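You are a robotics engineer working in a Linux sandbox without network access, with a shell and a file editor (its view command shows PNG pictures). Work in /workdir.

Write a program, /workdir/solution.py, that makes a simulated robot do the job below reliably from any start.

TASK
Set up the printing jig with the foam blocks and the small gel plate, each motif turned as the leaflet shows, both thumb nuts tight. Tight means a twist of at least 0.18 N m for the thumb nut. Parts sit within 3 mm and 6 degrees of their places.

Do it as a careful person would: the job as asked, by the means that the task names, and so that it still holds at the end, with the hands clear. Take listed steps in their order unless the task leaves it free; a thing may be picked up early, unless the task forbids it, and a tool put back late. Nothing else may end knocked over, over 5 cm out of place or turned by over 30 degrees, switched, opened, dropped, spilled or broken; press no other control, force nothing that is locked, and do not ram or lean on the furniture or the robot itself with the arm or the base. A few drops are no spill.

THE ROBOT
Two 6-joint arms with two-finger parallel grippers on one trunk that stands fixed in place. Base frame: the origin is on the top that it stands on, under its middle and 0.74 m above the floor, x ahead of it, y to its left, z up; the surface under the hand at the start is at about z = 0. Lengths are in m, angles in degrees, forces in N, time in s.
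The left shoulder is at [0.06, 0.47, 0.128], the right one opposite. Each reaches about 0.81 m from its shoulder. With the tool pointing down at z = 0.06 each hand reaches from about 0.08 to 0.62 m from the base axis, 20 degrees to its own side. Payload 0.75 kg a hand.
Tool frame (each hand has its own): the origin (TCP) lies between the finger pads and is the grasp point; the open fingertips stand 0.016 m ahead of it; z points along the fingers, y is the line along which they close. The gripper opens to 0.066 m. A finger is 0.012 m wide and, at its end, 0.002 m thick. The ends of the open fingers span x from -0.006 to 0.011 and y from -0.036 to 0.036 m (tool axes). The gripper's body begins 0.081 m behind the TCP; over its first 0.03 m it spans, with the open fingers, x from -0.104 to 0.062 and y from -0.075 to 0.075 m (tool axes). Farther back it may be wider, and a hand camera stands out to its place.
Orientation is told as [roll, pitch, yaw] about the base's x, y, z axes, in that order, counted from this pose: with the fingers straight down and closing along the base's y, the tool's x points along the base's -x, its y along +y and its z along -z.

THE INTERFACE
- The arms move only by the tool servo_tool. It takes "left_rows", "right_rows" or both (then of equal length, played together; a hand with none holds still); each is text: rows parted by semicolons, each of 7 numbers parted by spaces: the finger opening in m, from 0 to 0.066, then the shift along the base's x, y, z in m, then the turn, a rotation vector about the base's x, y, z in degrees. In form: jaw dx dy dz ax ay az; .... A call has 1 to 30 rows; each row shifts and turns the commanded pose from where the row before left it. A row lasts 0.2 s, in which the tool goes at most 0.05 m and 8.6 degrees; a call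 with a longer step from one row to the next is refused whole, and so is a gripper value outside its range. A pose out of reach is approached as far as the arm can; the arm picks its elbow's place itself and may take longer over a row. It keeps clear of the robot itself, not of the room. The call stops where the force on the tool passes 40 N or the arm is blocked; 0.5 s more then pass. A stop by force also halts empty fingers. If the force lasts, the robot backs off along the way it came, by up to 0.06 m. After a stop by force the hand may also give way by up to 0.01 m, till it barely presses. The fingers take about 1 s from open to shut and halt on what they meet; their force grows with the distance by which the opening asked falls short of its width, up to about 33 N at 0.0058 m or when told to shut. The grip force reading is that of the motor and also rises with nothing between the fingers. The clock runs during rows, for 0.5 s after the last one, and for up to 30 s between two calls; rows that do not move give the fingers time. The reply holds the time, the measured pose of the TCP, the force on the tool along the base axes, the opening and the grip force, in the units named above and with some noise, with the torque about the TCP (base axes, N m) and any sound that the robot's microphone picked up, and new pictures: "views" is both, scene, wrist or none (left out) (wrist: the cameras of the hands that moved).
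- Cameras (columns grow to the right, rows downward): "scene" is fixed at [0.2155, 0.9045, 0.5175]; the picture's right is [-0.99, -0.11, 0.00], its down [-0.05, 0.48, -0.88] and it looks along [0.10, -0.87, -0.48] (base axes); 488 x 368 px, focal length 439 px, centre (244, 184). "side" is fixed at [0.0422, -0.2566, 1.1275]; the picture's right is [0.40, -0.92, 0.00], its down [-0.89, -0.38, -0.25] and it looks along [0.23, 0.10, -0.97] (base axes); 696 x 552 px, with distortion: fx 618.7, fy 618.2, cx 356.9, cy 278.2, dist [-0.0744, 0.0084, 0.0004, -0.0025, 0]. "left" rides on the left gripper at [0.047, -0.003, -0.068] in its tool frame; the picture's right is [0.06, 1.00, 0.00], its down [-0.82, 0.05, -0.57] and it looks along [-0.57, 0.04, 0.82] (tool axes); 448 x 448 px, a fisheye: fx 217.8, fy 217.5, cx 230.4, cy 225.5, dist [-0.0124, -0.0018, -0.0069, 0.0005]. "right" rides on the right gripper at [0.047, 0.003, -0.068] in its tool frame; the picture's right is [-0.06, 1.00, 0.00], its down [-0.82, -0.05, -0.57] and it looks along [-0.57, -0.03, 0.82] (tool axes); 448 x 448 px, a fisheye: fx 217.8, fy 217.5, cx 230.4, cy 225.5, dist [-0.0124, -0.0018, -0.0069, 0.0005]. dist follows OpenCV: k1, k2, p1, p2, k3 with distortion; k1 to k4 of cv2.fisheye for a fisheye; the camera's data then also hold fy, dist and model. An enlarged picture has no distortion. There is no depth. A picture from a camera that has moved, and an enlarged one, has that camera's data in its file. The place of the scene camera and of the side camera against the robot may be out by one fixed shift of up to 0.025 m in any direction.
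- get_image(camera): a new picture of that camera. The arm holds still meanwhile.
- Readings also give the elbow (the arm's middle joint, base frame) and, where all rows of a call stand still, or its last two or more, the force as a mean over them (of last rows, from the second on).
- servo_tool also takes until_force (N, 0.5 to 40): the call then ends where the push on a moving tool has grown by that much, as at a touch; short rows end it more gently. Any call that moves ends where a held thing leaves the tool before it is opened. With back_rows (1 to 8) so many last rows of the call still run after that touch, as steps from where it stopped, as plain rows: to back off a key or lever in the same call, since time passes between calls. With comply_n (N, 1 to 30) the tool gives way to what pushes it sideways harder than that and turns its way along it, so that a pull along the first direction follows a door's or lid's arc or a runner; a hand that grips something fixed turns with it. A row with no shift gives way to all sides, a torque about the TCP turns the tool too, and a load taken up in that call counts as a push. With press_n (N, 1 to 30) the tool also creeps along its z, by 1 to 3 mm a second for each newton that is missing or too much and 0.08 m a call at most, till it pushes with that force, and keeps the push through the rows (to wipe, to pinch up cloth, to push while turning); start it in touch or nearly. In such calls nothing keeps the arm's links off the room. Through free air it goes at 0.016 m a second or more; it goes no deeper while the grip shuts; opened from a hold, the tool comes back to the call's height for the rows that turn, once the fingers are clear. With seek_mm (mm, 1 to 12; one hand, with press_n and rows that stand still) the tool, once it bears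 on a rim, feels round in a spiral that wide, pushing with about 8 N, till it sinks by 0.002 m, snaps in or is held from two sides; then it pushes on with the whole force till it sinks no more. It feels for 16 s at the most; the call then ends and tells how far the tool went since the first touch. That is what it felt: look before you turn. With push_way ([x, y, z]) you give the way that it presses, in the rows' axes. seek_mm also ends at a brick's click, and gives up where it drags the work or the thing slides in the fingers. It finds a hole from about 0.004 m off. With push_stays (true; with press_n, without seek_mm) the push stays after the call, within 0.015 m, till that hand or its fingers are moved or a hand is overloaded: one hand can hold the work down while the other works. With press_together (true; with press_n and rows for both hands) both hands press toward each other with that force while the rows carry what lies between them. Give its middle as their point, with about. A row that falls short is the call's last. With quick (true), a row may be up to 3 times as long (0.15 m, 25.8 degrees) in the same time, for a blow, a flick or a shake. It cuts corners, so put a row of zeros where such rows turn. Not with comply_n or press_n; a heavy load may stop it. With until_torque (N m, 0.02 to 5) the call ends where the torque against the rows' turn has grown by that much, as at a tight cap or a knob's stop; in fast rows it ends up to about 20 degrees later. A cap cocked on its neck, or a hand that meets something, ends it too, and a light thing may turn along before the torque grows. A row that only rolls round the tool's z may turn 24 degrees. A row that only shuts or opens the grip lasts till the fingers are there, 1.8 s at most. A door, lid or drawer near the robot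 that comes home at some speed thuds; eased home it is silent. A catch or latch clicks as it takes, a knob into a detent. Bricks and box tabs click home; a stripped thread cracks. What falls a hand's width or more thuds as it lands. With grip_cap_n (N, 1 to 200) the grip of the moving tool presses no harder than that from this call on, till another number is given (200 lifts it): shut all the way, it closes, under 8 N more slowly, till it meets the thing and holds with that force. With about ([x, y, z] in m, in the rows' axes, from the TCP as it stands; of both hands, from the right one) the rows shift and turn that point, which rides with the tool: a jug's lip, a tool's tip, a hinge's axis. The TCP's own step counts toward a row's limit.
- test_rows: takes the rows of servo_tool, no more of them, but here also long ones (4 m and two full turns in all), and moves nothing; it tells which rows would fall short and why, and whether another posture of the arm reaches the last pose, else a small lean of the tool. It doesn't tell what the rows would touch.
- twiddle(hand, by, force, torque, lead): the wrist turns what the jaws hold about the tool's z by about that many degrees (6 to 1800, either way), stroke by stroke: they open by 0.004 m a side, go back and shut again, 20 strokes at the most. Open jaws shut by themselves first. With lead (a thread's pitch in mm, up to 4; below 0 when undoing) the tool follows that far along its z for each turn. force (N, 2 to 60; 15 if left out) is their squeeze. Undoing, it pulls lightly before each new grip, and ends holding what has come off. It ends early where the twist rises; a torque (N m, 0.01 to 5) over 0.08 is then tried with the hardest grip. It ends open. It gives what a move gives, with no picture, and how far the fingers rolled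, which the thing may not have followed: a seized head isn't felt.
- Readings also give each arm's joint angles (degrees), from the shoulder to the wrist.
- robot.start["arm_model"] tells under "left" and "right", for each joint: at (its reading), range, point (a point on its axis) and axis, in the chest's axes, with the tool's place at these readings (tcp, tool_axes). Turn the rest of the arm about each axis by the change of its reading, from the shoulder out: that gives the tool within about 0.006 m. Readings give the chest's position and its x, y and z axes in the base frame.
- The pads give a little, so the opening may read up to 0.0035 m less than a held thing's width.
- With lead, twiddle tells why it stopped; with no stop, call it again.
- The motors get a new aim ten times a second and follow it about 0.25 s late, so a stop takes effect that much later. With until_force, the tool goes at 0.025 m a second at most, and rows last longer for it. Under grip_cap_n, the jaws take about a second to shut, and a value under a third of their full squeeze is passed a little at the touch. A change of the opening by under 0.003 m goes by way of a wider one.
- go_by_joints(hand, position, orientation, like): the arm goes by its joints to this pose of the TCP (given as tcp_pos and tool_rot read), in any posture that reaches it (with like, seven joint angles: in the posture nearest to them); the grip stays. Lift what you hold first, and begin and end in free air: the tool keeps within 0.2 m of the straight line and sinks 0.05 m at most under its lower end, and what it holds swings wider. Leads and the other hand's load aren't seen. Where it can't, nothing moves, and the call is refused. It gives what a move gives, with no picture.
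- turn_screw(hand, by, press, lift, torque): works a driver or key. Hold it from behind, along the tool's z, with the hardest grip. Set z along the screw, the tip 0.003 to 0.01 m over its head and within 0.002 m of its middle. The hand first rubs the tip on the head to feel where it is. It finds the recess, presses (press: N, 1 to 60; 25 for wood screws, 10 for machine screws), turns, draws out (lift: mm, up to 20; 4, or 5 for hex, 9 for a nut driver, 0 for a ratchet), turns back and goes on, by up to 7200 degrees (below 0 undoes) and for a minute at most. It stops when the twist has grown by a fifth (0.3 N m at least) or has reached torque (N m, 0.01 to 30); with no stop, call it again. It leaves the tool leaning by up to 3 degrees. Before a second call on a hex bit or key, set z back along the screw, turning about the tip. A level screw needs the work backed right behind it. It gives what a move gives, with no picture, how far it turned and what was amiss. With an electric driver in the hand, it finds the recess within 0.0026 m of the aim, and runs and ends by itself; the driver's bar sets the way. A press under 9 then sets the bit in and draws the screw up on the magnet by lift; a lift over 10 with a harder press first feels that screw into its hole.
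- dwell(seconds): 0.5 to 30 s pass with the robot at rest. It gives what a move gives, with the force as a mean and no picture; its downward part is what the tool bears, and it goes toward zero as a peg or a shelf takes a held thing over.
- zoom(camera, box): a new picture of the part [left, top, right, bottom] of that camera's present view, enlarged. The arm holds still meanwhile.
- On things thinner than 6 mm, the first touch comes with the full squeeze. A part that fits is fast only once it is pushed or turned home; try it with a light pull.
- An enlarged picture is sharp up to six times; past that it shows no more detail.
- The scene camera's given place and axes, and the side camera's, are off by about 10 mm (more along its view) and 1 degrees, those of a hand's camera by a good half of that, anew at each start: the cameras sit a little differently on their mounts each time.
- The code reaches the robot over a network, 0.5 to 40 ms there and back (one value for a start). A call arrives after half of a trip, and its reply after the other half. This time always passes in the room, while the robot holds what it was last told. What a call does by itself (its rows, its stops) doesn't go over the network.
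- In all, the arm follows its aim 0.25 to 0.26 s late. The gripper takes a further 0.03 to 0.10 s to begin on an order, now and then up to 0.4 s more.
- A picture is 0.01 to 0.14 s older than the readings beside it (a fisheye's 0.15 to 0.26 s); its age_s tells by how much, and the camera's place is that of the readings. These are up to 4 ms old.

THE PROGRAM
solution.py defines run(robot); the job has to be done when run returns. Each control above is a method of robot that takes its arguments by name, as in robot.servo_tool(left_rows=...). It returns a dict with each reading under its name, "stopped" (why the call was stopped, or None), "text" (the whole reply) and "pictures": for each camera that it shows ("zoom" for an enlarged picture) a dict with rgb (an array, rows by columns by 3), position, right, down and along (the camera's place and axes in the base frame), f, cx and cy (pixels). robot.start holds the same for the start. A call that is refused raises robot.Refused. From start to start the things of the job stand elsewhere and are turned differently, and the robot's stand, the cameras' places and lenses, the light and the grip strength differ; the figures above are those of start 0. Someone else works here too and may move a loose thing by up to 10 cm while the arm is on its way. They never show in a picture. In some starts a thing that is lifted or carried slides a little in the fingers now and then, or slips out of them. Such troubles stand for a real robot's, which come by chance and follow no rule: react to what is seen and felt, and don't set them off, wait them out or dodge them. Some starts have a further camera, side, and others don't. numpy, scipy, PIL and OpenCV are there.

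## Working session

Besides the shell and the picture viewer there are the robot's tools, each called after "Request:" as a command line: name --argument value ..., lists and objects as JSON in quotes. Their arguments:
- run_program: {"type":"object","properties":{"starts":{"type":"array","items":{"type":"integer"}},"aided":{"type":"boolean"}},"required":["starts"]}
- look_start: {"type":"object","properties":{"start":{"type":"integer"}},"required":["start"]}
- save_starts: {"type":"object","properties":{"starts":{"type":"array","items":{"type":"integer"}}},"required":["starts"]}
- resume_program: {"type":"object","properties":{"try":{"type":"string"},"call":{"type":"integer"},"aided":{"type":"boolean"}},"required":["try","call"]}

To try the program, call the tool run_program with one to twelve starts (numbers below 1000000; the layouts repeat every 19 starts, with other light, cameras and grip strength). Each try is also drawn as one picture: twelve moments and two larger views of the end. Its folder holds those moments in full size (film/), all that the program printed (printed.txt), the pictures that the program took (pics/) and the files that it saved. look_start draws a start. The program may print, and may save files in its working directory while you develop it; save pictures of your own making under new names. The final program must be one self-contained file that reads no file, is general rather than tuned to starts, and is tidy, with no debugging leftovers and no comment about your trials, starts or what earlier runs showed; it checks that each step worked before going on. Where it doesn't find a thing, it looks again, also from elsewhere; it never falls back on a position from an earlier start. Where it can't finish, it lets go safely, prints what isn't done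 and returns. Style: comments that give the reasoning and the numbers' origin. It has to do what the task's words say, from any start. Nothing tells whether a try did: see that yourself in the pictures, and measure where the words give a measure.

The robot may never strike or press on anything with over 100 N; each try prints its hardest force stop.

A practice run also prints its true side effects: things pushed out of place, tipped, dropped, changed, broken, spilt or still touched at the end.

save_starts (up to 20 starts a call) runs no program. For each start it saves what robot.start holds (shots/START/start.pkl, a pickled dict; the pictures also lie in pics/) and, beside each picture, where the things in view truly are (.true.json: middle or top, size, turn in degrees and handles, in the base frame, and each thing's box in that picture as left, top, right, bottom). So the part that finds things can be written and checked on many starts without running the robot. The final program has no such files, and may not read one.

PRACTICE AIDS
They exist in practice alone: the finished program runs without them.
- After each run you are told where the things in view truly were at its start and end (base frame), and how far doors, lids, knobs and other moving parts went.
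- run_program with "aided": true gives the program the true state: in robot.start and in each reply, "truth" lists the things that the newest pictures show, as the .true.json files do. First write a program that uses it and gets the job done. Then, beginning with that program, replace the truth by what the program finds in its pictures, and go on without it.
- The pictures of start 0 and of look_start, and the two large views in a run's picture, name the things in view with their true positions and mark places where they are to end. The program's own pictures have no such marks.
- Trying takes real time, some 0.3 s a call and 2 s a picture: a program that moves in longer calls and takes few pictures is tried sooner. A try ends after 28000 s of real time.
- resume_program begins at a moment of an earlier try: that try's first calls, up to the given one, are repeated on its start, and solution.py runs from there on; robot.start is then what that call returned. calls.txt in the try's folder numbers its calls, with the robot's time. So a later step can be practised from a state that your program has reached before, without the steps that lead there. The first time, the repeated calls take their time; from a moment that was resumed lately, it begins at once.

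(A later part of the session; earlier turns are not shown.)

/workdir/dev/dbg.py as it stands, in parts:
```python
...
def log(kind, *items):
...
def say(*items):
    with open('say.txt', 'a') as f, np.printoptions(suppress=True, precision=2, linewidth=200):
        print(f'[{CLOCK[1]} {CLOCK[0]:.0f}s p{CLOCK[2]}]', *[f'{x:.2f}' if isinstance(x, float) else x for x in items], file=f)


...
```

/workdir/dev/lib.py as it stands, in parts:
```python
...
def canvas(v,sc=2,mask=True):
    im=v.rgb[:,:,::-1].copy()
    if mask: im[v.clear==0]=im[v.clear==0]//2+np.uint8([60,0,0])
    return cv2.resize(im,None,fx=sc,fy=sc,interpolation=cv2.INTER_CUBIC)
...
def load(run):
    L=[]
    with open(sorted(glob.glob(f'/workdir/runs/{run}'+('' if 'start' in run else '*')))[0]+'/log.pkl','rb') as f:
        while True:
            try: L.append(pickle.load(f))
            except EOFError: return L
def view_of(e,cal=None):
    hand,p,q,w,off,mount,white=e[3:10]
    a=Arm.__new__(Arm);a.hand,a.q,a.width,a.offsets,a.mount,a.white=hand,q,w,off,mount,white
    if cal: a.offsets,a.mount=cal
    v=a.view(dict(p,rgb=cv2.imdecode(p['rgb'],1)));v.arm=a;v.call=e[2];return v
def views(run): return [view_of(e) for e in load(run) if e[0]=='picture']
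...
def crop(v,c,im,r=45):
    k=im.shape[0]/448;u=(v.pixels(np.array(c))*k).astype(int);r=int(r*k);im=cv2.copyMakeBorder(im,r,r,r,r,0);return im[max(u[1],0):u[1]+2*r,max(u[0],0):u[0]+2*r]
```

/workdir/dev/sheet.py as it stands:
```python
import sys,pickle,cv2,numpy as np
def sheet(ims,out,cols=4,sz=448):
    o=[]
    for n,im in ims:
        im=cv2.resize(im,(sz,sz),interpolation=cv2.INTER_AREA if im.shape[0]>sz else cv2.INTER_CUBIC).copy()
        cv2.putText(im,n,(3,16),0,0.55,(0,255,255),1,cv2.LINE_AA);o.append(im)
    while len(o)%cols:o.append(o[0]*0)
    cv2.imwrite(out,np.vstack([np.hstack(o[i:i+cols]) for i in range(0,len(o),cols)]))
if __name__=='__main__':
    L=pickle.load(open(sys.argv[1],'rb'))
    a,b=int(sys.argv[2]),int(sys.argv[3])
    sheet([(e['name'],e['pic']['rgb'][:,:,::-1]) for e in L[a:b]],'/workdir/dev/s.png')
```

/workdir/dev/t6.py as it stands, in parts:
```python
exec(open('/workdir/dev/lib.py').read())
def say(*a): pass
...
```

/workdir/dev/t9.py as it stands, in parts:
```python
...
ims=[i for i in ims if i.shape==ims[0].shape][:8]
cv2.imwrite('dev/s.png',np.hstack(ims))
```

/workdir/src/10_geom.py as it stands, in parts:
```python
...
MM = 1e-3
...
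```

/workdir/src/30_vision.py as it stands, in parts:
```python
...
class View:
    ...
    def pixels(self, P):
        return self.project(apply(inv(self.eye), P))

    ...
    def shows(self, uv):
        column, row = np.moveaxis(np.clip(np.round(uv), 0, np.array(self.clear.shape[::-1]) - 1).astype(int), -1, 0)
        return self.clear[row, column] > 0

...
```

Request:
run_program --starts '[0,2,3,5,7,10,14,16]'

```text
start 0: the program ran to its end; ended at 895 s after 495 calls; force stops 0; side effects: none; picture: runs/028_start0/film.png
truly, at the start (base frame, m): printing jig middle [0.3, -0.103, 0.025], turned -177.0 degrees; pink heart block middle [0.427, 0.321, 0.017], turned -86.0 degrees; green tree block middle [0.175, 0.126, 0.013], turned -61.0 degrees; yellow house block middle [0.466, 0.013, 0.017], turned -150.0 degrees; blue fish block middle [0.51, 0.285, 0.017], turned 111.0 degrees; purple moon block middle [0.24, 0.208, 0.017], turned -34.0 degrees; orange boat block middle [0.4, 0.162, 0.017], turned -149.0 degrees; black lock bar middle [0.279, 0.354, 0.016], turned 100.0 degrees; small gel plate middle [0.358, 0.436, 0.015], turned -78.0 degrees; red paper frame middle [0.28, -0.363, 0.025], turned -175.0 degrees; thumb nut middle [0.501, -0.53, 0.012], turned 6.0 degrees; thumb nut middle [0.505, -0.304, 0.014], turned 75.0 degrees; white work board middle [0.473, -0.048, 0.007], turned -90.0 degrees; leaflet middle [0.622, -0.048, 0.139], turned -90.0 degrees
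truly, at the end (base frame, m): printing jig middle [0.3, -0.102, 0.025], turned -177.0 degrees; pink heart block middle [0.36, -0.128, 0.029], turned -177.0 degrees; green tree block middle [0.32, -0.131, 0.029], turned -177.0 degrees; yellow house block middle [0.358, -0.089, 0.029], turned -177.0 degrees; blue fish block middle [0.318, -0.091, 0.029], turned -177.0 degrees; purple moon block middle [0.355, -0.049, 0.029], turned -177.0 degrees; orange boat block middle [0.316, -0.05, 0.029], turned -177.0 degrees; black lock bar middle [0.387, -0.087, 0.028], turned 3.0 degrees; small gel plate middle [0.242, -0.095, 0.029], turned -177.0 degrees; red paper frame middle [0.301, -0.101, 0.041], turned -177.0 degrees; thumb nut middle [0.501, -0.53, 0.012], turned 6.0 degrees; thumb nut middle [0.224, -0.178, 0.044], turned -158.0 degrees; folded teal t-shirt middle [0.292, 0.686, 0.03], turned -89.0 degrees; folded teal t-shirt middle [0.298, 0.691, 0.01], turned -91.0 degrees; pink t-shirt middle [0.509, 0.702, 0.033]
Not done: other nut. Stopped at the other nut: no grasp stands the other nut up.

start 2: the program ran to its end; ended at 1052 s after 595 calls; force stops 0; side effects: none; picture: runs/028_start2/film.png
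truly, at the start (base frame, m): printing jig middle [0.346, -0.046, 0.025], turned -175.0 degrees; pink heart block middle [0.239, 0.282, 0.017], turned 115.0 degrees; green tree block middle [0.389, 0.333, 0.017], turned -148.0 degrees; yellow house block middle [0.511, 0.365, 0.017], turned 170.0 degrees; blue fish block middle [0.286, 0.167, 0.017], turned 151.0 degrees; purple moon block middle [0.319, 0.327, 0.017], turned -40.0 degrees; orange boat block middle [0.2, 0.171, 0.017], turned -106.0 degrees; black lock bar middle [0.41, 0.4, 0.016], turned -73.0 degrees; small gel plate middle [0.329, 0.48, 0.015], turned -86.0 degrees; red paper frame middle [0.318, -0.272, 0.023], turned 6.0 degrees; thumb nut middle [0.243, -0.415, 0.014], turned 119.0 degrees; thumb nut middle [0.511, -0.509, 0.008], turned 131.0 degrees; white work board middle [0.473, 0.002, 0.007], turned -90.0 degrees; leaflet middle [0.622, 0.002, 0.139], turned -90.0 degrees
truly, at the end (base frame, m): printing jig middle [0.345, -0.046, 0.025], turned -176.0 degrees; pink heart block middle [0.405, -0.072, 0.029], turned -176.0 degrees; green tree block middle [0.365, -0.075, 0.029], turned -176.0 degrees; yellow house block middle [0.402, -0.032, 0.029], turned -176.0 degrees; blue fish block middle [0.362, -0.035, 0.029], turned -176.0 degrees; purple moon block middle [0.399, 0.008, 0.029], turned -176.0 degrees; orange boat block middle [0.36, 0.006, 0.029], turned -176.0 degrees; black lock bar middle [0.431, -0.029, 0.028], turned -176.0 degrees; small gel plate middle [0.286, -0.04, 0.029], turned -176.0 degrees; red paper frame middle [0.345, -0.046, 0.041], turned -176.0 degrees; thumb nut middle [0.27, -0.124, 0.044], turned -41.0 degrees; thumb nut middle [0.43, -0.113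, 0.044], turned -71.0 degrees; folded teal t-shirt middle [0.292, 0.736, 0.03], turned -89.0 degrees; folded teal t-shirt middle [0.298, 0.741, 0.01], turned -91.0 degrees; pink t-shirt middle [0.509, 0.752, 0.033]

start 3: the program ran to its end; ended at 582 s after 305 calls; force stops 0; side effects: none; picture: runs/028_start3/film.png
truly, at the start (base frame, m): printing jig middle [0.379, -0.059, 0.025], turned -13.0 degrees; pink heart block middle [0.244, 0.132, 0.017], turned 87.0 degrees; green tree block middle [0.441, 0.14, 0.017], turned -76.0 degrees; yellow house block middle [0.504, 0.318, 0.017], turned -114.0 degrees; blue fish block middle [0.278, 0.303, 0.017], turned 138.0 degrees; purple moon block middle [0.316, 0.222, 0.017], turned 106.0 degrees; orange boat block middle [0.31, 0.146, 0.017], turned -158.0 degrees; black lock bar middle [0.377, 0.472, 0.01], turned 41.0 degrees; small gel plate middle [0.395, 0.343, 0.017], turned -113.0 degrees; red paper frame middle [0.384, -0.31, 0.027], turned -90.0 degrees; thumb nut middle [0.552, -0.289, 0.014], turned -5.0 degrees; thumb nut middle [0.308, -0.522, 0.008], turned 179.0 degrees; white work board middle [0.473, -0.048, 0.007], turned -90.0 degrees; leaflet middle [0.622, -0.048, 0.139], turned -90.0 degrees
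truly, at the end (base frame, m): printing jig middle [0.379, -0.059, 0.025], turned -13.0 degrees; pink heart block middle [0.329, -0.017, 0.029], turned -13.0 degrees; green tree block middle [0.368, -0.026, 0.029], turned -13.0 degrees; yellow house block middle [0.32, -0.056, 0.029], turned -13.0 degrees; blue fish block middle [0.359, -0.065, 0.029], turned -13.0 degrees; purple moon block middle [0.311, -0.095, 0.029], turned -13.0 degrees; orange boat block middle [0.349, -0.105, 0.029], turned -13.0 degrees; black lock bar middle [0.293, -0.05, 0.028], turned -13.0 degrees; small gel plate middle [0.434, -0.083, 0.029], turned -13.0 degrees; red paper frame middle [0.373, -0.057, 0.055], turned -14.0 degrees; thumb nut middle [0.552, -0.289, 0.014], turned -5.0 degrees; thumb nut middle [0.308, -0.522, 0.008], turned 179.0 degrees; folded teal t-shirt middle [0.292, 0.686, 0.03], turned -89.0 degrees; folded teal t-shirt middle [0.298, 0.692, 0.01], turned -91.0 degrees; pink t-shirt middle [0.509, 0.702, 0.033]
Not done: frame, nut, other nut. Stopped at the frame: there is no room to put the frame down.

start 5: the program ran to its end; ended at 838 s after 504 calls; force stops 0; side effects: none; picture: runs/028_start5/film.png
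truly, at the start (base frame, m): printing jig middle [0.364, -0.048, 0.025], turned -90.0 degrees; pink heart block middle [0.355, 0.484, 0.011], turned 107.0 degrees; green tree block middle [0.222, 0.059, 0.017], turned -144.0 degrees; yellow house block middle [0.275, 0.244, 0.017], turned 175.0 degrees; blue fish block middle [0.496, 0.216, 0.017], turned 160.0 degrees; purple moon block middle [0.419, 0.174, 0.017], turned 143.0 degrees; orange boat block middle [0.51, 0.315, 0.017], turned -128.0 degrees; black lock bar middle [0.383, 0.367, 0.016], turned -93.0 degrees; small gel plate middle [0.383, 0.29, 0.017], turned -87.0 degrees; red paper frame middle [0.249, -0.306, 0.023], turned 109.0 degrees; thumb nut middle [0.492, -0.269, 0.014], turned -56.0 degrees; thumb nut middle [0.359, -0.501, 0.014], turned 160.0 degrees; white work board middle [0.473, -0.048, 0.007], turned -90.0 degrees; leaflet middle [0.622, -0.048, 0.139], turned -90.0 degrees
truly, at the end (base frame, m): printing jig middle [0.365, -0.047, 0.025], turned -90.0 degrees; pink heart block middle [0.395, 0.011, 0.029], turned -90.0 degrees; green tree block middle [0.395, -0.029, 0.029], turned -90.0 degrees; yellow house block middle [0.355, 0.011, 0.029], turned -90.0 degrees; blue fish block middle [0.355, -0.029, 0.029], turned -90.0 degrees; purple moon block middle [0.316, 0.011, 0.029], turned -90.0 degrees; orange boat block middle [0.316, -0.029, 0.029], turned -90.0 degrees; black lock bar middle [0.354, 0.04, 0.028], turned 90.0 degrees; small gel plate middle [0.355, -0.105, 0.029], turned 90.0 degrees; red paper frame middle [0.365, -0.046, 0.041], turned -90.0 degrees; thumb nut middle [0.493, -0.268, 0.014], turned -56.0 degrees; thumb nut middle [0.36, -0.501, 0.014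], turned 160.0 degrees; folded teal t-shirt middle [0.292, 0.686, 0.03], turned -89.0 degrees; pink t-shirt middle [0.509, 0.702, 0.033]
Not done: frame, nut, other nut. Stopped at the frame: it does not go in.

start 7: the program ran to its end; ended at 1094 s after 629 calls; force stops 0; side effects: none; picture: runs/028_start7/film.png
truly, at the start (base frame, m): printing jig middle [0.336, -0.048, 0.025], turned -78.0 degrees; pink heart block middle [0.254, 0.275, 0.017], turned 14.0 degrees; green tree block middle [0.418, 0.127, 0.017], turned -82.0 degrees; yellow house block middle [0.474, 0.479, 0.011], turned 80.0 degrees; blue fish block middle [0.32, 0.31, 0.017], turned -52.0 degrees; purple moon block middle [0.204, 0.14, 0.017], turned -146.0 degrees; orange boat block middle [0.508, 0.205, 0.017], turned -141.0 degrees; black lock bar middle [0.321, 0.219, 0.016], turned 87.0 degrees; small gel plate middle [0.504, 0.354, 0.017], turned -165.0 degrees; red paper frame middle [0.353, -0.326, 0.023], turned -170.0 degrees; thumb nut middle [0.501, -0.549, 0.008], turned -26.0 degrees; thumb nut middle [0.516, -0.458, 0.014], turned -28.0 degrees; white work board middle [0.473, -0.048, 0.007], turned -90.0 degrees; leaflet middle [0.622, -0.048, 0.139], turned -90.0 degrees
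truly, at the end (base frame, m): printing jig middle [0.333, -0.047, 0.025], turned -78.0 degrees; pink heart block middle [0.35, 0.016, 0.029], turned -78.0 degrees; green tree block middle [0.358, -0.023, 0.029], turned -78.0 degrees; yellow house block middle [0.311, 0.007, 0.029], turned -78.0 degrees; blue fish block middle [0.32, -0.032, 0.029], turned -78.0 degrees; purple moon block middle [0.271, -0.002, 0.029], turned -78.0 degrees; orange boat block middle [0.28, -0.04, 0.029], turned -78.0 degrees; black lock bar middle [0.304, 0.034, 0.028], turned -78.0 degrees; small gel plate middle [0.335, -0.107, 0.029], turned 102.0 degrees; red paper frame middle [0.333, -0.047, 0.041], turned -77.0 degrees; thumb nut middle [0.421, -0.11, 0.044], turned 161.0 degrees; thumb nut middle [0.387, 0.046, 0.044], turned 61.0 degrees; folded teal t-shirt middle [0.292, 0.686, 0.03], turned -89.0 degrees; folded teal t-shirt middle [0.298, 0.692, 0.01], turned -91.0 degrees; pink t-shirt middle [0.509, 0.702, 0.033]

start 10: the program ran to its end; ended at 317 s after 150 calls; force stops 0; side effects: none; picture: runs/028_start10/film.png
truly, at the start (base frame, m): printing jig middle [0.364, -0.048, 0.025], turned -90.0 degrees; pink heart block middle [0.381, 0.379, 0.017], turned 114.0 degrees; green tree block middle [0.31, 0.191, 0.017], turned -148.0 degrees; yellow house block middle [0.208, -0.007, 0.017], turned 146.0 degrees; blue fish block middle [0.484, 0.325, 0.017], turned 27.0 degrees; purple moon block middle [0.294, 0.392, 0.017], turned 15.0 degrees; orange boat block middle [0.512, 0.202, 0.017], turned 163.0 degrees; black lock bar middle [0.236, 0.27, 0.016], turned -153.0 degrees; small gel plate middle [0.383, 0.29, 0.017],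 turned -87.0 degrees; red paper frame middle [0.34, -0.527, 0.018], turned -18.0 degrees; thumb nut middle [0.222, -0.366, 0.014], turned 89.0 degrees; thumb nut middle [0.235, -0.295, 0.014], turned 40.0 degrees; white work board middle [0.473, -0.048, 0.007], turned -90.0 degrees; leaflet middle [0.622, -0.048, 0.139], turned -90.0 degrees
truly, at the end (base frame, m): printing jig middle [0.364, -0.048, 0.025], turned -90.0 degrees; pink heart block middle [0.394, 0.01, 0.029], turned -89.0 degrees; green tree block middle [0.394, -0.03, 0.029], turned -90.0 degrees; yellow house block middle [0.354, 0.011, 0.029], turned -89.0 degrees; blue fish block middle [0.354, -0.03, 0.029], turned -90.0 degrees; purple moon block middle [0.294, 0.392, 0.017], turned 15.0 degrees; orange boat block middle [0.314, -0.03, 0.029], turned -90.0 degrees; black lock bar middle [0.236, 0.27, 0.016], turned -153.0 degrees; small gel plate middle [0.383, 0.29, 0.017], turned -87.0 degrees; red paper frame middle [0.34, -0.527, 0.018], turned -18.0 degrees; thumb nut middle [0.222, -0.366, 0.014], turned 89.0 degrees; thumb nut middle [0.235, -0.295, 0.014], turned 40.0 degrees; white work board middle [0.473, -0.048, 0.007], turned -90.0 degrees; leaflet middle [0.622, -0.048, 0.139], turned -90.0 degrees
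Not done: moon, bar, gel, frame, nut, other nut. Stopped at the moon: the right arm has no clear way to [ 0.28 -0.47  0.2 ].
The hands could not be parked: the right arm has no clear way to [ 0.28 -0.47  0.2 ].

start 14: the program ran to its end; ended at 891 s after 497 calls; force stops 0; side effects: none; picture: runs/028_start14/film.png
truly, at the start (base frame, m): printing jig middle [0.388, -0.001, 0.025], turned -71.0 degrees; pink heart block middle [0.42, 0.404, 0.017], turned 125.0 degrees; green tree block middle [0.219, 0.095, 0.017], turned 56.0 degrees; yellow house block middle [0.226, -0.023, 0.017], turned 85.0 degrees; blue fish block middle [0.362, 0.314, 0.017], turned -24.0 degrees; purple moon block middle [0.235, 0.308, 0.017], turned -103.0 degrees; orange boat block middle [0.225, 0.23, 0.017], turned 119.0 degrees; black lock bar middle [0.298, 0.349, 0.016], turned 177.0 degrees; small gel plate middle [0.385, 0.509, 0.014], turned 41.0 degrees; red paper frame middle [0.384, -0.26, 0.027], turned -90.0 degrees; thumb nut middle [0.557, -0.244, 0.014], turned 60.0 degrees; thumb nut middle [0.255, -0.41, 0.014], turned 11.0 degrees; white work board middle [0.473, 0.002, 0.007], turned -90.0 degrees; leaflet middle [0.622, 0.002, 0.139], turned -90.0 degrees
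truly, at the end (base frame, m): printing jig middle [0.39, -0.002, 0.025], turned -71.0 degrees; pink heart block middle [0.399, 0.062, 0.029], turned -71.0 degrees; green tree block middle [0.412, 0.025, 0.029], turned -71.0 degrees; yellow house block middle [0.362, 0.05, 0.029], turned -71.0 degrees; blue fish block middle [0.374, 0.012, 0.029], turned -71.0 degrees; purple moon block middle [0.323, 0.037, 0.029], turned -72.0 degrees; orange boat block middle [0.337, 0.0, 0.029], turned -72.0 degrees; black lock bar middle [0.351, 0.076, 0.028], turned -71.0 degrees; small gel plate middle [0.398, -0.061, 0.029], turned -71.0 degrees; red paper frame middle [0.39, -0.002, 0.041], turned -72.0 degrees; thumb nut middle [0.558, -0.244, 0.014], turned 60.0 degrees; thumb nut middle [0.256, -0.41, 0.014], turned 11.0 degrees; folded teal t-shirt middle [0.292, 0.736, 0.03], turned -89.0 degrees; folded teal t-shirt middle [0.298, 0.742, 0.01], turned -91.0 degrees; pink t-shirt middle [0.509, 0.752, 0.033]
Not done: frame, nut, other nut. Stopped at the frame: it does not go in.

start 16: the program ran to its end; ended at 743 s after 446 calls; force stops 0; side effects: none; picture: runs/028_start16/film.png
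truly, at the start (base frame, m): printing jig middle [0.364, -0.048, 0.025], turned -90.0 degrees; pink heart block middle [0.484, 0.355, 0.017], turned 122.0 degrees; green tree block middle [0.211, 0.092, 0.017], turned 156.0 degrees; yellow house block middle [0.377, 0.153, 0.017], turned -178.0 degrees; blue fish block middle [0.228, 0.026, 0.017], turned 132.0 degrees; purple moon block middle [0.396, 0.325, 0.017], turned -34.0 degrees; orange boat block middle [0.521, 0.286, 0.017], turned 31.0 degrees; black lock bar middle [0.379, 0.39, 0.016], turned 81.0 degrees; small gel plate middle [0.264, 0.314, 0.017], turned 93.0 degrees; red paper frame middle [0.384, -0.31, 0.027], turned -90.0 degrees; thumb nut middle [0.479, -0.528, 0.012], turned 1.0 degrees; thumb nut middle [0.405, -0.556, 0.008], turned -99.0 degrees; white work board middle [0.473, -0.048, 0.007], turned -90.0 degrees; leaflet middle [0.622, -0.048, 0.139], turned -90.0 degrees
truly, at the end (base frame, m): printing jig middle [0.365, -0.047, 0.025], turned -90.0 degrees; pink heart block middle [0.394, 0.011, 0.029], turned -90.0 degrees; green tree block middle [0.394, -0.029, 0.029], turned -90.0 degrees; yellow house block middle [0.354, 0.011, 0.029], turned -90.0 degrees; blue fish block middle [0.355, -0.029, 0.029], turned -90.0 degrees; purple moon block middle [0.314, 0.01, 0.029], turned -90.0 degrees; orange boat block middle [0.314, -0.029, 0.029], turned -90.0 degrees; black lock bar middle [0.355, 0.038, 0.028], turned -90.0 degrees; small gel plate middle [0.354, -0.105, 0.029], turned -90.0 degrees; red paper frame middle [0.365, -0.048, 0.041], turned -90.0 degrees; thumb nut middle [0.479, -0.528, 0.012], turned 1.0 degrees; thumb nut middle [0.405, -0.556, 0.008],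 turned -99.0 degrees; folded teal t-shirt middle [0.292, 0.686, 0.03], turned -89.0 degrees; folded teal t-shirt middle [0.298, 0.692, 0.01], turned -91.0 degrees; pink t-shirt middle [0.509, 0.702, 0.033]
Not done: frame, nut, other nut. Stopped at the frame: it does not go in.
```

```bash
cd /workdir; cat > log.sh <<'E'
#!/bin/sh
# log.sh run_dir_prefix [grep -E pattern] [from call] [to call]
d=$(ls -d /workdir/runs/$1* | head -1)
[ -d /workdir/runs/$1 ] && d=/workdir/runs/$1
sed 's/np.float64//g; s/  */ /g; s/\[ /[/g; s/ \]/]/g' $d/say.txt | grep -E "${2:-.}" | awk -v a=${3:-0} -v b=${4:-99999} '{c=substr($1,2)+0; if(c>=a&&c<=b)print}' | cut -c1-170
E
for s in 0 2 3 5 7 10 14 16; do echo "== $s"; ./log.sh 028_start$s 'SETBACK|STOPPED|HEARD|wiggle|ON STUD' | head -12; done
```

```text
== 0
[148 322s p39] wiggle 3.13
[159 342s p41] STOPPED stopped in row 8 (left hand): the held thing left the tool; the commanded pose is now the measured one
[159 342s p41] SETBACK stopped in row 8 (left hand): the held thing left the tool; the commanded pose is now the measured one
[170 363s p43] STOPPED stopped in row 8 (left hand): the held thing left the tool; the commanded pose is now the measured one
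[170 363s p43] SETBACK stopped in row 8 (left hand): the held thing left the tool; the commanded pose is now the measured one
[203 416s p50] STOPPED stopped in row 8 (left hand): the held thing left the tool; the commanded pose is now the measured one
[203 416s p50] SETBACK stopped in row 8 (left hand): the held thing left the tool; the commanded pose is now the measured one
[237 485s p55] STOPPED stopped in row 8 (left hand): the held thing left the tool; the commanded pose is now the measured one
[237 485s p55] SETBACK stopped in row 8 (left hand): the held thing left the tool; the commanded pose is now the measured one
[254 511s p59] wiggle 10.09
[255 515s p59] wiggle 10.29
[285 566s p62] STOPPED stopped in row 13 (right hand): the held thing left the tool; the commanded pose is now the measured one
== 2
[281 533s p58] ON STUD -0.70 0 [-0.62 0.48 10.98] [-0.77 0.97 3.4] [-0.96 0.74 2.64] pull 0.53 w 23.80
[451 810s p67] ON STUD -0.70 0 [-0.61 -0.55 10.59] [-0.55 -0.07 7.2] [0.5 1.47 4.29] pull 0.28 w 24.50
== 3
[108 252s p33] SETBACK the house sits too deep in the fingers
[162 354s p42] STOPPED stopped in row 24 (left hand): the held thing left the tool; the commanded pose is now the measured one
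[162 354s p42] SETBACK stopped in row 24 (left hand): the held thing left the tool; the commanded pose is now the measured one
[267 532s p61] SETBACK there is no room to put the frame down
[268 534s p61] SETBACK there is no room to put the frame down
[269 535s p61] SETBACK there is no room to put the frame down
[270 537s p61] SETBACK there is no room to put the frame down
[271 539s p61] SETBACK there is no room to put the frame down
[272 540s p61] SETBACK there is no room to put the frame down
[273 542s p61] SETBACK there is no room to put the frame down
[274 544s p61] SETBACK there is no room to put the frame down
[275 546s p61] SETBACK there is no room to put the frame down
== 5
[209 409s p50] wiggle 9.22
[210 412s p50] wiggle 8.96
[211 416s p50] wiggle 8.74
[219 428s p51] wiggle 8.70
[220 432s p51] wiggle 9.05
[221 435s p51] wiggle 8.95
[229 447s p52] wiggle 8.84
[230 451s p52] wiggle 9.41
[231 454s p52] wiggle 9.16
== 7
[282 522s p57] ON STUD -0.70 0 [-0.26 0.82 9.92] [-0.73 -0.71 5.39] [-0.43 -0.74 4.33] pull 0.28 w 24.10
[477 843s p68] ON STUD -0.70 0 [-1.59 0.5 10.53] [-0.28 -0.27 4.66] [-0.12 -0.59 3.96] pull 0.93 w 23.50
== 10
[150 317s p40] SETBACK the right arm has no clear way to [0.28 -0.47 0.2]
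[150 317s p40] SETBACK the right arm has no clear way to [0.28 -0.47 0.2]
[150 317s p40] SETBACK the right arm has no clear way to [0.28 -0.47 0.2]
[150 317s p40] SETBACK the right arm has no clear way to [0.28 -0.47 0.2]
[150 317s p40] SETBACK the right arm has no clear way to [0.28 -0.47 0.2]
[150 317s p40] SETBACK the right arm has no clear way to [0.28 -0.47 0.2]
[150 317s p40] SETBACK the right arm has no clear way to [0.28 -0.47 0.2]
[150 317s p40] SETBACK the right arm has no clear way to [0.28 -0.47 0.2]
[150 317s p40] SETBACK the right arm has no clear way to [0.28 -0.47 0.2]
== 14
[211 405s p50] wiggle 9.57
[212 409s p50] wiggle 9.74
[213 412s p50] wiggle 9.59
[223 428s p52] wiggle 9.80
[224 431s p52] wiggle 9.22
[225 435s p52] wiggle 4.84
[264 495s p58] wiggle 17.71
[265 499s p58] wiggle 18.96
[266 502s p58] wiggle 19.10
[272 513s p59] wiggle 17.62
[273 516s p59] wiggle 18.74
[274 520s p59] wiggle 18.70
== 16
```

```bash
cd /workdir && ./log.sh 028_start16 . | awk '/plan frame/{f=1} f' | head -40
```

```text
[222 426s p53] plan frame ('right', 0, 10, 14) 1.58 True
[225 437s p54] seen frame [-0.22 0.21 0.1] [0.19 0.46 1.33] tilt 0.29 z 20.65 0.03
[228 442s p54] grip [0.37 0.48 1.17] width 13.40
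[230 446s p55] hold frame 182 0.78 [-0. 0.11 0.11] [-1.23 0.53 0.48] tip in part [-1.67 69.48 2.66] w 13.40
[232 448s p56] hold frame 183 0.76 [0.01 -0.05 0.] [-0.02 -0.01 -0.07] tip in part [-1.64 69.48 2.72] w 13.40
[233 449s p56] at [0. 0. 19.] -> [-0.51 1.7 17.48] [-0.09 -0.09 -0.37] drop 0.00
[234 450s p56] at [0. 0. 8.] -> [-0.99 1.31 9.78] [0.21 0.12 -0.43] drop 0.00
[235 452s p56] at [0. 0. -6.] -> [-1.28 1.25 1.09] [0.3 0.22 -0.28] drop 0.00
[239 456s p57] PLACED frame [-0.2 0.22 0.8] [0.52 0.36 -0.27]
[241 460s p57] poke [-57. 72. 2.] -> [-60.62 72.24 12.78]
[244 465s p57] poke [57. 72. 2.] -> [57.17 73.82 10.72]
[247 471s p57] poke [16. -55. 2.] -> [15.86 -55.13 9.85]
[248 472s p57] plan frame ('right', 0, 10, 14) 1.59 True
[250 474s p58] seen frame [-0.13 0.01 -0.03] [-0.83 0.32 -0.41] tilt 0.32 z 35.70 0.03
[253 478s p58] grip [1.44 -0.44 0.6] width 13.50
[255 480s p59] hold frame 189 0.76 [0.25 0.15 0.15] [-0.79 0.55 0.32] tip in part [-3.04 69.47 3.26] w 13.50
[256 481s p59] at [0. 0. 19.] -> [-1.13 -0.78 18.41] [-0.13 0.04 0.2] drop 0.00
[257 483s p59] at [0. 0. 8.] -> [-0.44 0.05 12.41] [-0.04 0.33 0.35] drop 0.00
[258 485s p59] at [0. 0. -6.] -> [-0.38 1.03 1.43] [0.06 0.44 0.13] drop 0.00
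[262 488s p60] PLACED frame [0.41 -0.12 2.27] [0.64 0.48 0.06]
[264 492s p60] poke [-57. 72. 2.] -> [-59.82 71.49 12.79]
[267 497s p60] poke [57. 72. 2.] -> [57.87 74.53 10.82]
[270 503s p60] poke [16. -55. 2.] -> [15.03 -54.9 9.83]
[271 504s p60] plan frame ('right', 0, 10, 14) 1.58 True
[273 506s p61] seen frame [-0.22 -0.15 0.05] [-1.05 1.06 -1.91] tilt 0.30 z 35.60 0.03
[279 513s p61] grip [0.42 -0.19 -0.9] width 13.10
[281 515s p62] hold frame 187 0.75 [0.13 0.18 -0.02] [-1.39 0.53 0.59] tip in part [-1.37 69.48 4.43] w 13.10
[282 516s p62] at [0. 0. 19.] -> [0.9 0.73 18.03] [0.13 -0.22 -0.15] drop 0.00
[283 518s p62] at [0. 0. 8.] -> [-0.18 0.62 7.84] [0.03 -0.01 -0.14] drop 0.00
[284 520s p62] at [0. 0. -6.] -> [-0.91 1.23 1.16] [0.33 0.3 -0.22] drop 0.00
[288 523s p63] PLACED frame [0. -0.15 0.61] [0.5 0.3 -0.21]
[290 527s p63] poke [-57. 72. 2.] -> [-58.84 73.15 12.68]
[293 532s p63] poke [57. 72. 2.] -> [58. 74.73 10.73]
[296 538s p63] poke [16. -55. 2.] -> [15.25 -54.4 9.87]
[297 539s p63] plan frame ('right', 0, 10, 14) 1.60 True
[299 541s p64] seen frame [-0.05 0.08 -0.06] [0.02 0.01 -0.05] tilt 0.34 z 35.84 0.03
[302 545s p64] grip [-0.66 1.89 0.81] width 13.30
[304 547s p65] hold frame 178 0.77 [0.16 0.25 -0.05] [-1.49 0.53 0.3] tip in part [-0.58 69.47 2.83] w 13.30
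[305 548s p65] at [0. 0. 19.] -> [-1.19 0.65 19.33] [0.25 0.16 -0.08] drop 0.00
[306 550s p65] at [0. 0. 8.] -> [-0.37 0.44 7.52] [0.04 -0.14 0.12] drop 0.00
```

```bash
cd /workdir && for s in 0 2 3 5 7 10 14 16; do echo "== $s"; ./log.sh 028_start$s 'poke|PLACED (bar|gel|frame)' | sed 's/^\[\([0-9]*\) [^]]*\]/\1/' | head -13; done
```

```text
== 0
92 poke [-78.5 29.2 5.32] -> [-83.78 30.91 7.02]
223 PLACED bar [-0.41 -1.61 1.74] [5.64 0.66 0.18]
225 poke [-86.4 -56. 4.5] -> [-87.28 -55.82 11.37]
229 poke [-86.4 34. 4.5] -> [-86.68 33.02 11.58]
260 PLACED gel [-0.3 -0.61 0.05] [0.99 -0.5 0.24]
262 poke [58.5 -56. 6.] -> [58.59 -55.38 11.94]
265 poke [58.5 34. 6.] -> [59.89 36.49 14.39]
269 poke [58.5 -71. -2.48] -> [56.35 -78.82 0.04]
272 PLACED gel [-0.02 -2.93 1.16] [1.88 1.02 0.28]
274 poke [58.5 -56. 6.] -> [58.62 -53.66 11.9]
277 poke [58.5 34. 6.] -> [59.37 35.99 13.98]
304 PLACED frame [-0.89 -1.13 0.36] [-0.06 0.52 -0.07]
306 poke [-57. 72. 2.] -> [-57.47 72.09 9.15]
== 2
122 poke [-78.5 -10.9 2.28] -> [-80.43 -10.53 7.59]
164 poke [-58.5 -51. 6.5] -> [-58.88 -49.69 12.55]
182 PLACED bar [-1.18 10.02 14.66] [-0.95 0.56 0.93]
186 poke [-86.4 48. 19.18] -> [-86.86 48.68 16.14]
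189 PLACED bar [0.84 0.43 0.76] [1.57 -0.4 -0.54]
191 poke [-86.4 -56. 4.5] -> [-87.09 -59.03 12.12]
194 poke [-86.4 34. 4.5] -> [-87.92 33.79 10.61]
215 PLACED gel [0.91 0.86 -1.2] [-0.02 10.6 0.23]
217 poke [58.5 -56. 6.] -> [57.37 -55.06 13.]
220 poke [58.5 34. 6.] -> [59.38 34.5 13.71]
240 PLACED frame [-0.08 0.08 0.83] [0.16 0.27 -0.3]
242 poke [-57. 72. 2.] -> [-58.96 72.34 9.05]
245 poke [57. 72. 2.] -> [56.06 69.63 9.48]
== 3
205 PLACED bar [-0.24 1.42 0.7] [-2.37 0.24 0.38]
207 poke [-86.4 -56. 4.5] -> [-85.34 -58.1 11.36]
210 poke [-86.4 34. 4.5] -> [-85.22 32.49 10.19]
246 PLACED gel [0.8 -0.56 -0.96] [-0.3 0.14 0.17]
248 poke [58.5 -56. 6.] -> [59.45 -56.08 11.48]
251 poke [58.5 34. 6.] -> [58.38 34.51 11.07]
== 5
173 PLACED bar [-0.92 0.23 1.53] [0.7 0.96 0.05]
175 poke [-86.4 -56. 4.5] -> [-84.13 -55.5 8.96]
178 poke [-86.4 34. 4.5] -> [-85.22 34.97 9.63]
236 PLACED gel [-1.18 -0.64 6.06] [0.07 8.08 -0.51]
238 poke [58.5 -56. 6.] -> [56.4 -55.36 17.86]
241 poke [58.5 34. 6.] -> [58.33 35.17 16.99]
245 poke [30.5 -11. 8.54] -> [28.91 -10.06 10.27]
248 PLACED gel [-0.05 -0.67 5.33] [0.27 11.13 -0.34]
250 poke [58.5 -56. 6.] -> [55.38 -56.36 18.6]
253 poke [58.5 34. 6.] -> [58.46 36.47 17.5]
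257 poke [30.5 -11. 9.33] -> [29.07 -9.97 10.83]
260 PLACED gel [0.82 -0.71 5.56] [0.85 10.79 -0.03]
262 poke [58.5 -56. 6.] -> [56.34 -56.53 17.88]
== 7
118 poke [-58.5 -10.9 6.5] -> [-56.45 -10.98 12.3]
140 poke [-38.4 -51. 5.16] -> [-41.33 -49.98 3.9]
162 poke [-58.5 -51. 6.5] -> [-56.67 -50.78 12.15]
181 PLACED bar [0.09 0.07 1.89] [-3.06 -0.09 -0.15]
183 poke [-86.4 -56. 4.5] -> [-83.85 -56.97 11.33]
186 poke [-86.4 34. 4.5] -> [-85.08 35.93 10.58]
218 PLACED gel [0.35 -0.84 -1.09] [-0.09 -1.2 -0.14]
220 poke [58.5 -56. 6.] -> [56.51 -56.72 11.55]
223 poke [58.5 34. 6.] -> [58.43 34.57 11.48]
241 PLACED frame [-0.01 -0.24 -0.04] [-0.16 0.7 -0.65]
243 poke [-57. 72. 2.] -> [-58.73 73.3 9.93]
246 poke [57. 72. 2.] -> [56.86 73.04 7.43]
249 poke [16. -55. 2.] -> [14.91 -55.74 8.06]
== 10
== 14
133 poke [-18.4 -71. 4.17] -> [-17.92 -79.68 2.15]
155 poke [-58.5 -51. 6.5] -> [-57.41 -50.67 11.67]
173 PLACED bar [0.5 0.99 4.51] [-6.77 0.87 0.7]
175 poke [-86.4 -56. 4.5] -> [-84.04 -55.93 9.93]
178 poke [-86.4 34. 4.5] -> [-85.81 36.37 10.33]
230 PLACED gel [1. -0.28 3.78] [4.34 1.08 -0.62]
232 poke [58.5 -56. 6.] -> [57.9 -55.58 12.64]
235 poke [58.5 34. 6.] -> [59.57 34.77 19.15]
239 poke [58.5 49. 6.83] -> [60.29 54.79 8.43]
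242 PLACED gel [0.23 -0.81 -0.6] [-0.32 -0.06 -0.2]
244 poke [58.5 -56. 6.] -> [56.67 -56.14 11.68]
247 poke [58.5 34. 6.] -> [58.77 35.23 11.34]
287 PLACED frame [6.45 -2.21 11.03] [0.59 -4.13 -2.14]
== 16
101 poke [-18.4 -30.9 4.85] -> [-18.49 -35.93 3.21]
106 poke [-18.4 -10.9 6.5] -> [-18.31 -9.03 13.65]
181 PLACED bar [-0.37 0.24 0.79] [1.83 -0.25 0.15]
183 poke [-86.4 -56. 4.5] -> [-85.14 -55.72 9.48]
186 poke [-86.4 34. 4.5] -> [-85.52 34.69 9.35]
216 PLACED gel [-0.05 -0.16 -2.24] [-1.66 1.27 -0.31]
218 poke [58.5 -56. 6.] -> [56.83 -55.47 12.38]
221 poke [58.5 34. 6.] -> [58.44 34.91 12.26]
239 PLACED frame [-0.2 0.22 0.8] [0.52 0.36 -0.27]
241 poke [-57. 72. 2.] -> [-60.62 72.24 12.78]
244 poke [57. 72. 2.] -> [57.17 73.82 10.72]
247 poke [16. -55. 2.] -> [15.86 -55.13 9.85]
262 PLACED frame [0.41 -0.12 2.27] [0.64 0.48 0.06]
```

```bash
cd /workdir && ./log.sh 028_start0 . 140 300 | grep -v ' at \[' | cut -c1-150 | sed 's/stopped in row//; s/the commanded pose.*//' | head -70; ./log.sh 028_start0 'nut|SETB' 0 70;  ./log.sh 028_start0 'other|SETB' 480 600 | head -5
```

```text
[141 312s p38] grip [-0.3 -0.85 -0.3] width 38.90
[143 315s p39] hold boat 98 0.82 [-0.01 0.27 0.1] [-0.26 -0.1 0.57] tip in part [0.3 1.77 -8.58] w 38.90
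[148 322s p39] wiggle 3.13
[153 329s p40] PLACED boat [0.08 0.58 -0.88] [1.61 0.5 -0.05]
[153 329s p40] plan moon ('left', 90, -20, 5) 13.90 True
[155 336s p41] seen moon [0.12 -0.68 -0.52] [-0.66 0.83 1.81] tilt 2.34 z 25.69 0.05
[158 340s p41] grip [-0.2 0.42 0.19] width 38.80
[159 342s p41] STOPPED  8 (left hand): the held thing left the tool; 
[159 342s p41] SETBACK  8 (left hand): the held thing left the tool; 
[162 348s p42] spot moon 1 (array([232.52, 208.12, 25.65]), -37, 0, (0.86))
[162 348s p42] plan moon ('left', 90, -20, 5) 13.90 True
[164 354s p43] seen moon [-2.45 -0.44 -0.19] [0.38 0.21 0.38] tilt 2.27 z 26.03 0.05
[169 361s p43] grip [-0.17 0.34 0.29] width 38.50
[170 363s p43] STOPPED  8 (left hand): the held thing left the tool; 
[170 363s p43] SETBACK  8 (left hand): the held thing left the tool; 
[173 368s p44] spot moon 1 (array([229.2 , 202.09, 25.9]), -38, 1, (0.87))
[173 368s p44] plan moon ('left', 90, -20, 5) 13.90 True
[175 375s p45] seen moon [-2.98 -0.51 -0.37] [-0.28 0.39 -0.14] tilt 2.33 z 25.76 0.05
[180 382s p45] grip [-0.08 -0.61 -1.03] width 38.60
[182 388s p46] hold moon 91 0.75 [6.03 -0.26 0.86] [-0.3 -1.87 -3.95] tip in part [0.36 3.35 -0.1] w 38.70
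[184 390s p47] hold moon 90 0.75 [0.22 0.09 -0.29] [0.08 -0.25 0.1] tip in part [0.26 3.6 -0.21] w 38.70
[186 392s p48] hold moon 91 0.75 [0.44 -0.01 0.3] [-0.07 0.28 -0.31] tip in part [0.34 3.32 0.07] w 38.70
[194 401s p49] PLACED moon [0.29 0.29 2.2] [-0.69 -0.52 0.03]
[194 401s p49] plan bar ('left', 90, 20, 5.5) 23.50 True
[196 406s p50] review found gel [352.47 435.31 17.76] 0.77 [350.13 435.78 17.96]
[196 406s p50] seen bar [-1.77 0.3 0.15] [-0.38 1.32 -0.08] tilt 0.71 z 25.19 0.03
[202 414s p50] grip [0.53 -1.2 0.54] width 15.00
[203 416s p50] STOPPED  8 (left hand): the held thing left the tool; 
[203 416s p50] SETBACK  8 (left hand): the held thing left the tool; 
[206 423s p51] spot bar 1 (array([270.38, 354.69, 24.92]), 103, 0, (0.87))
[206 423s p51] plan bar ('left', 90, 20, 5.5) 23.50 True
[208 430s p52] review found gel [351.44 435.21 17.57] 0.75 [352.47 435.31 17.76]
[208 430s p52] seen bar [-0.95 0.24 -0.27] [0.1 1.05 0.55] tilt 1.26 z 25.46 0.03
[213 437s p52] grip [0.39 -0.56 0.75] width 15.00
[216 448s p53] hold bar 87 0.85 [0.71 -0.01 0.19] [-0.33 -0.13 -1.82] tip in part [0.33 -2.41 -3.9] w 15.00
[223 455s p54] PLACED bar [-0.41 -1.61 1.74] [5.64 0.66 0.18]
[225 459s p54] poke [-86.4 -56. 4.5] -> [-87.28 -55.82 11.37]
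[229 470s p54] poke [-86.4 34. 4.5] -> [-86.68 33.02 11.58]
[230 472s p54] plan gel ('left', 270, -20, 10.5) 5.90 True
[233 478s p55] seen gel [0.56 0.36 0.04] [0.8 0.61 0.76] tilt 6.83 z 18.26 0.07
[236 483s p55] grip [-0.67 0.4 0.56] width 55.00
[237 485s p55] STOPPED  8 (left hand): the held thing left the tool; 
[237 485s p55] SETBACK  8 (left hand): the held thing left the tool; 
[240 488s p56] spot gel 1 (array([347.16, 437.16, 15.89]), 101, 1, (0.8))
[240 488s p56] plan gel ('left', 270, -20, 10.5) 5.90 True
[242 491s p57] seen gel [2.32 6.22 0.38] [0.55 0.65 1.35] tilt 5.24 z 17.23 0.07
[245 496s p57] grip [0.88 -0.32 0.34] width 55.40
[247 502s p58] hold gel 195 0.66 [0.4 -0.08 0.42] [0.47 0.28 -0.05] tip in part [-0.5 -3.21 -1.91] w 55.40
[249 504s p59] hold gel 194 0.70 [-0.37 -0.07 -0.3] [-0.26 0.09 0.3] tip in part [-0.22 -3.29 -2.23] w 55.40
[254 511s p59] wiggle 10.09
[255 515s p59] wiggle 10.29
[260 522s p60] PLACED gel [-0.3 -0.61 0.05] [0.99 -0.5 0.24]
[262 526s p60] poke [58.5 -56. 6.] -> [58.59 -55.38 11.94]
[265 531s p60] poke [58.5 34. 6.] -> [59.89 36.49 14.39]
[269 538s p60] poke [58.5 -71. -2.48] -> [56.35 -78.82 0.04]
[272 541s p61] PLACED gel [-0.02 -2.93 1.16] [1.88 1.02 0.28]
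[274 544s p61] poke [58.5 -56. 6.] -> [58.62 -53.66 11.9]
[277 550s p61] poke [58.5 34. 6.] -> [59.37 35.99 13.98]
[278 551s p61] plan frame ('right', 180, 0, 14) 0.00 True
[281 558s p62] seen frame [0.05 0.04 -0.12] [-0.22 1.01 0.04] tilt 4.66 z 21.81 0.03
[284 563s p62] grip [0.35 0.81 -0.03] width 13.00
[285 566s p62] STOPPED  13 (right hand): the held thing left the tool; 
[285 566s p62] SETBACK  13 (right hand): the held thing left the tool; 
[288 570s p63] spot frame 3 (array([280.52, -240.38, 35.96]), -177, 11, (0.82))
[288 570s p63] plan frame ('right', 180, 0, 14) 0.00 True
[290 573s p64] seen frame [-0.31 -0.05 -0.1] [-0.92 0.8 0.44] tilt 11.15 z 36.30 0.03
[293 578s p64] grip [0.4 -0.28 0.79] width 13.20
[295 580s p65] hold frame 218 0.80 [-0.29 0.02 -0.13] [-0.64 -0.54 0.56] tip in part [0.98 70.53 3.03] w 13.20
[297 582s p66] hold frame 218 0.81 [-0.01 -0.01 0.03] [-0.03 -0.01 -0.01] tip in part [1.05 70.53 3.05] w 13.20
[48 107s p22] spot nut 11 (array([498.67, -302.6 , 22.86]), 0, 1, (0.86))
[48 107s p22] spot other nut 6 (array([319.74, 371.03, 17.84]), -177, 91, (0.74))
[494 886s p76] SETBACK no grasp stands the other nut up
[494 886s p76] SETBACK no grasp stands the other nut up
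[494 886s p76] SETBACK no grasp stands the other nut up
[494 886s p76] SETBACK no grasp stands the other nut up
[494 886s p76] SETBACK no grasp stands the other nut up
```

```bash
cd /workdir && ./log.sh 028_start0 'spot|board|calib' 0 50; cat > dev/t10.py <<'E'
exec(open('/workdir/dev/lib.py').read())
run=sys.argv[1];L=load(run)
pics=[e for e in L if e[0]=='picture' and e[2]<=int(sys.argv[2])];cal={e[3]:(e[7],e[8]) for e in L if e[0]=='picture'}
V=[view_of(e,cal[e[3]]) for e in pics]
ims=[]
for P in eval(sys.argv[3]):
  P=np.array(P)*MM
  for v in V:
    u=v.pixels(P)
    if v.shows(u) and np.linalg.norm(v.eye[:3,3]-P)<.42:
        im=crop(v,P,canvas(v,4,False),25);cv2.putText(im,'%d %d'%(v.call,np.linalg.norm(v.eye[:3,3]-P)/MM),(2,14),0,.5,(0,255,255))
        if im.shape[:2]==(200,200): ims.append(im)
while len(ims)%8: ims.append(ims[0]*0)
cv2.imwrite('dev/s.png',np.vstack([np.hstack(ims[i:i+8]) for i in range(0,len(ims),8)]))
E
python3 dev/t10.py 028_start0 48 "[(320,371,12),(501,-530,12)]"
```

```text
[17 42s p7] calibrated left 7 1.44 [0. 0.08 0.02 -1.03 2.01 0.54] [289.96 -104.39 27.99] -177.33
[40 92s p18] calibrated right 14 1.69 [0.79 0.07 -0.33 -1.64 1.6 0.05] [293.24 -102.72 27.98] -177.12
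[48 107s p22] board [472. -48.]
[48 107s p22] spot frame 4 (array([275.46, -361.23, 21.76]), -175, 5, (0.84))
[48 107s p22] spot heart 3 (array([419.51, 321.47, 25.37]), -86, 2, (0.86))
[48 107s p22] spot tree 3 (array([168.87, 126.03, 24.6]), -62, 2, (0.85))
[48 107s p22] spot house 6 (array([458.96, 13.54, 25.61]), -150, 3, (0.85))
[48 107s p22] spot fish 3 (array([502.46, 285.19, 25.03]), 110, 2, (0.85))
[48 107s p22] spot moon 4 (array([235.23, 208.92, 26.07]), -34, 2, (0.86))
[48 107s p22] spot boat 8 (array([393.41, 162.19, 28.01]), -149, 0, (0.85))
[48 107s p22] spot gel 2 (array([350.13, 435.78, 17.96]), 101, 2, (0.79))
[48 107s p22] spot bar 2 (array([273.26, 354.74, 25.21]), 100, 2, (0.87))
[48 107s p22] spot nut 11 (array([498.67, -302.6 , 22.86]), 0, 1, (0.86))
[48 107s p22] spot other nut 6 (array([319.74, 371.03, 17.84]), -177, 91, (0.74))
```

View /workdir/dev/s.png

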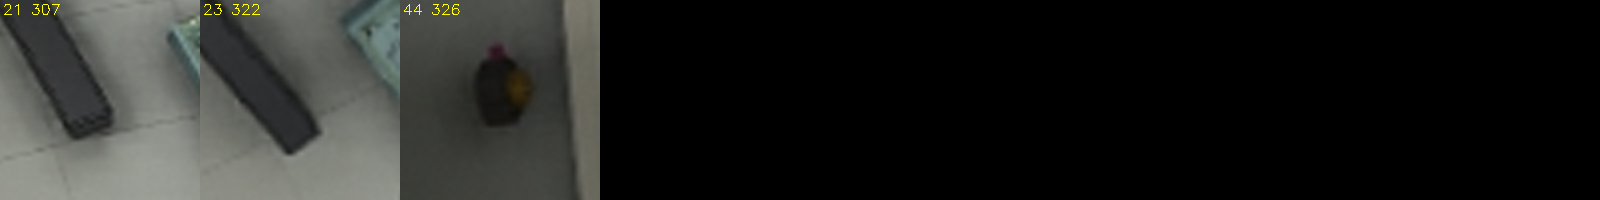

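```bash
cd /workdir && cat > dev/t11.py <<'E'
exec(open('/workdir/dev/lib.py').read())
ims=[]
for run,P in (('028_start0',(494,-530,12)),('028_start16',(479,-528,12))):
  for v in views(run):
    p=np.array(P)*MM
    if v.shows(v.pixels(p)) and np.linalg.norm(v.eye[:3,3]-p)<.36:
        im=crop(v,p,np.clip(canvas(v,8,False)*1.8,0,255).astype(np.uint8),25);cv2.putText(im,'%d'%v.call,(2,14),0,.5,(0,255,255))
        if im.shape[:2]==(400,400): ims.append(im)
cv2.imwrite('dev/s.png',np.hstack(ims[:4]))
E
python3 dev/t11.py; ./log.sh 028_start10 . 118 150 | grep -v SETB | cut -c1-140; echo; ./log.sh 028_start3 . 252 267 | cut -c1-140;  ./log.sh 028_start3 . 98 109 | cut -c1-140
```

```text
[121 262s p36] grip [1.7 0.22 0.97] width 38.90
[124 270s p37] hold boat 95 0.78 [-0.06 0.56 -0.2] [1.02 -0.09 0.93] tip in part [-4.01 0.09 -14.69] w 38.90
[128 276s p37] plan boat ('right', 90, 0, 8.5) 2.25 True
[133 294s p38] seen boat [-0.51 -0.18 -0.26] [0.82 0.31 -0.46] tilt 0.54 z 19.54 0.05
[139 302s p38] grip [-1.34 -0.69 -3.35] width 38.80
[141 306s p39] hold boat 99 0.80 [0.37 0.02 -0.3] [-0.78 -0.16 0.18] tip in part [0.78 1.58 -5.37] w 38.80
[142 308s p39] at [-3. -3. 13.5] -> [-4.02 -3.66 12.38] [0.08 -0.11 0.1] drop 0.00
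[143 310s p39] at [-3. 3. 13.5] -> [-3.9 1.39 12.4] [0.07 -0.31 0.08] drop 0.00
[144 311s p39] at [-3. 3. 5.] -> [-4.79 1.81 6.5] [-0.15 -0.31 0.19] drop 0.00
[145 312s p39] at [4. 1. 5.] -> [0.13 1.67 6.23] [0.13 0.3 0.33] drop 0.00
[146 314s p39] at [2. 0. -2.] -> [0.24 1.39 -0.53] [0.24 0.5 -0.05] drop 0.00
[150 317s p40] PLACED boat [0.49 1.37 -0.8] [0.3 0.5 -0.02]
[150 317s p40] plan moon ('left', 0, 0, 5) 9.25 True
[150 317s p40] plan moon ('left', 0, 0, 5) 9.25 True
[150 317s p40] plan moon ('left', 0, 0, 5) 9.25 True
[150 317s p40] plan moon ('left', 0, 0, 5) 9.25 True
[150 317s p40] plan moon ('left', 0, 0, 5) 9.25 True
[150 317s p40] plan moon ('left', 0, 0, 5) 9.25 True
[150 317s p40] plan moon ('left', 0, 0, 5) 9.25 True
[150 317s p40] plan moon ('left', 0, 0, 5) 9.25 True
[150 317s p40] plan moon ('left', 0, 0, 5) 9.25 True
[150 317s p40] END

[252 506s p57] plan frame ('right', 180, 30, 14) 4.67 True
[255 514s p58] seen frame [-0.21 0.16 -0.04] [0.34 2.91 -1.39] tilt 0.32 z 20.00 0.03
[260 521s p58] grip [0.42 -0.56 0.51] width 13.10
[262 526s p59] hold frame 222 0.79 [-0.08 0.13 -0.09] [-1.61 0.63 1.61] tip in part [9.12 69.38 4.16] w 13.10
[262 526s p59] doubt jig 51 0.82
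[264 528s p60] doubt jig 55 0.81
[266 530s p61] doubt jig 69 0.60
[267 532s p61] SETBACK there is no room to put the frame down
[100 232s p31] PLACED fish [0.29 0.75 -0.49] [1.15 -0.54 0.16]
[100 232s p31] plan house ('left', 180, 20, 5) 13.33 True
[102 237s p32] review found gel [406.47 340.72 19.75] 0.66 [401.85 333.46 24.76]
[102 237s p32] seen house [3. 1.8 1.06] [-0.24 0.72 -3.21] tilt 0.61 z 19.92 0.05
[105 241s p32] grip [0.39 1.3 2.73] width 38.60
[108 252s p33] hold house 93 0.79 [0.23 -0.81 0.06] [1.17 0.8 1.25] tip in part [1.78 -0.84 -8.35] w 38.60
[108 252s p33] SETBACK the house sits too deep in the fingers
```

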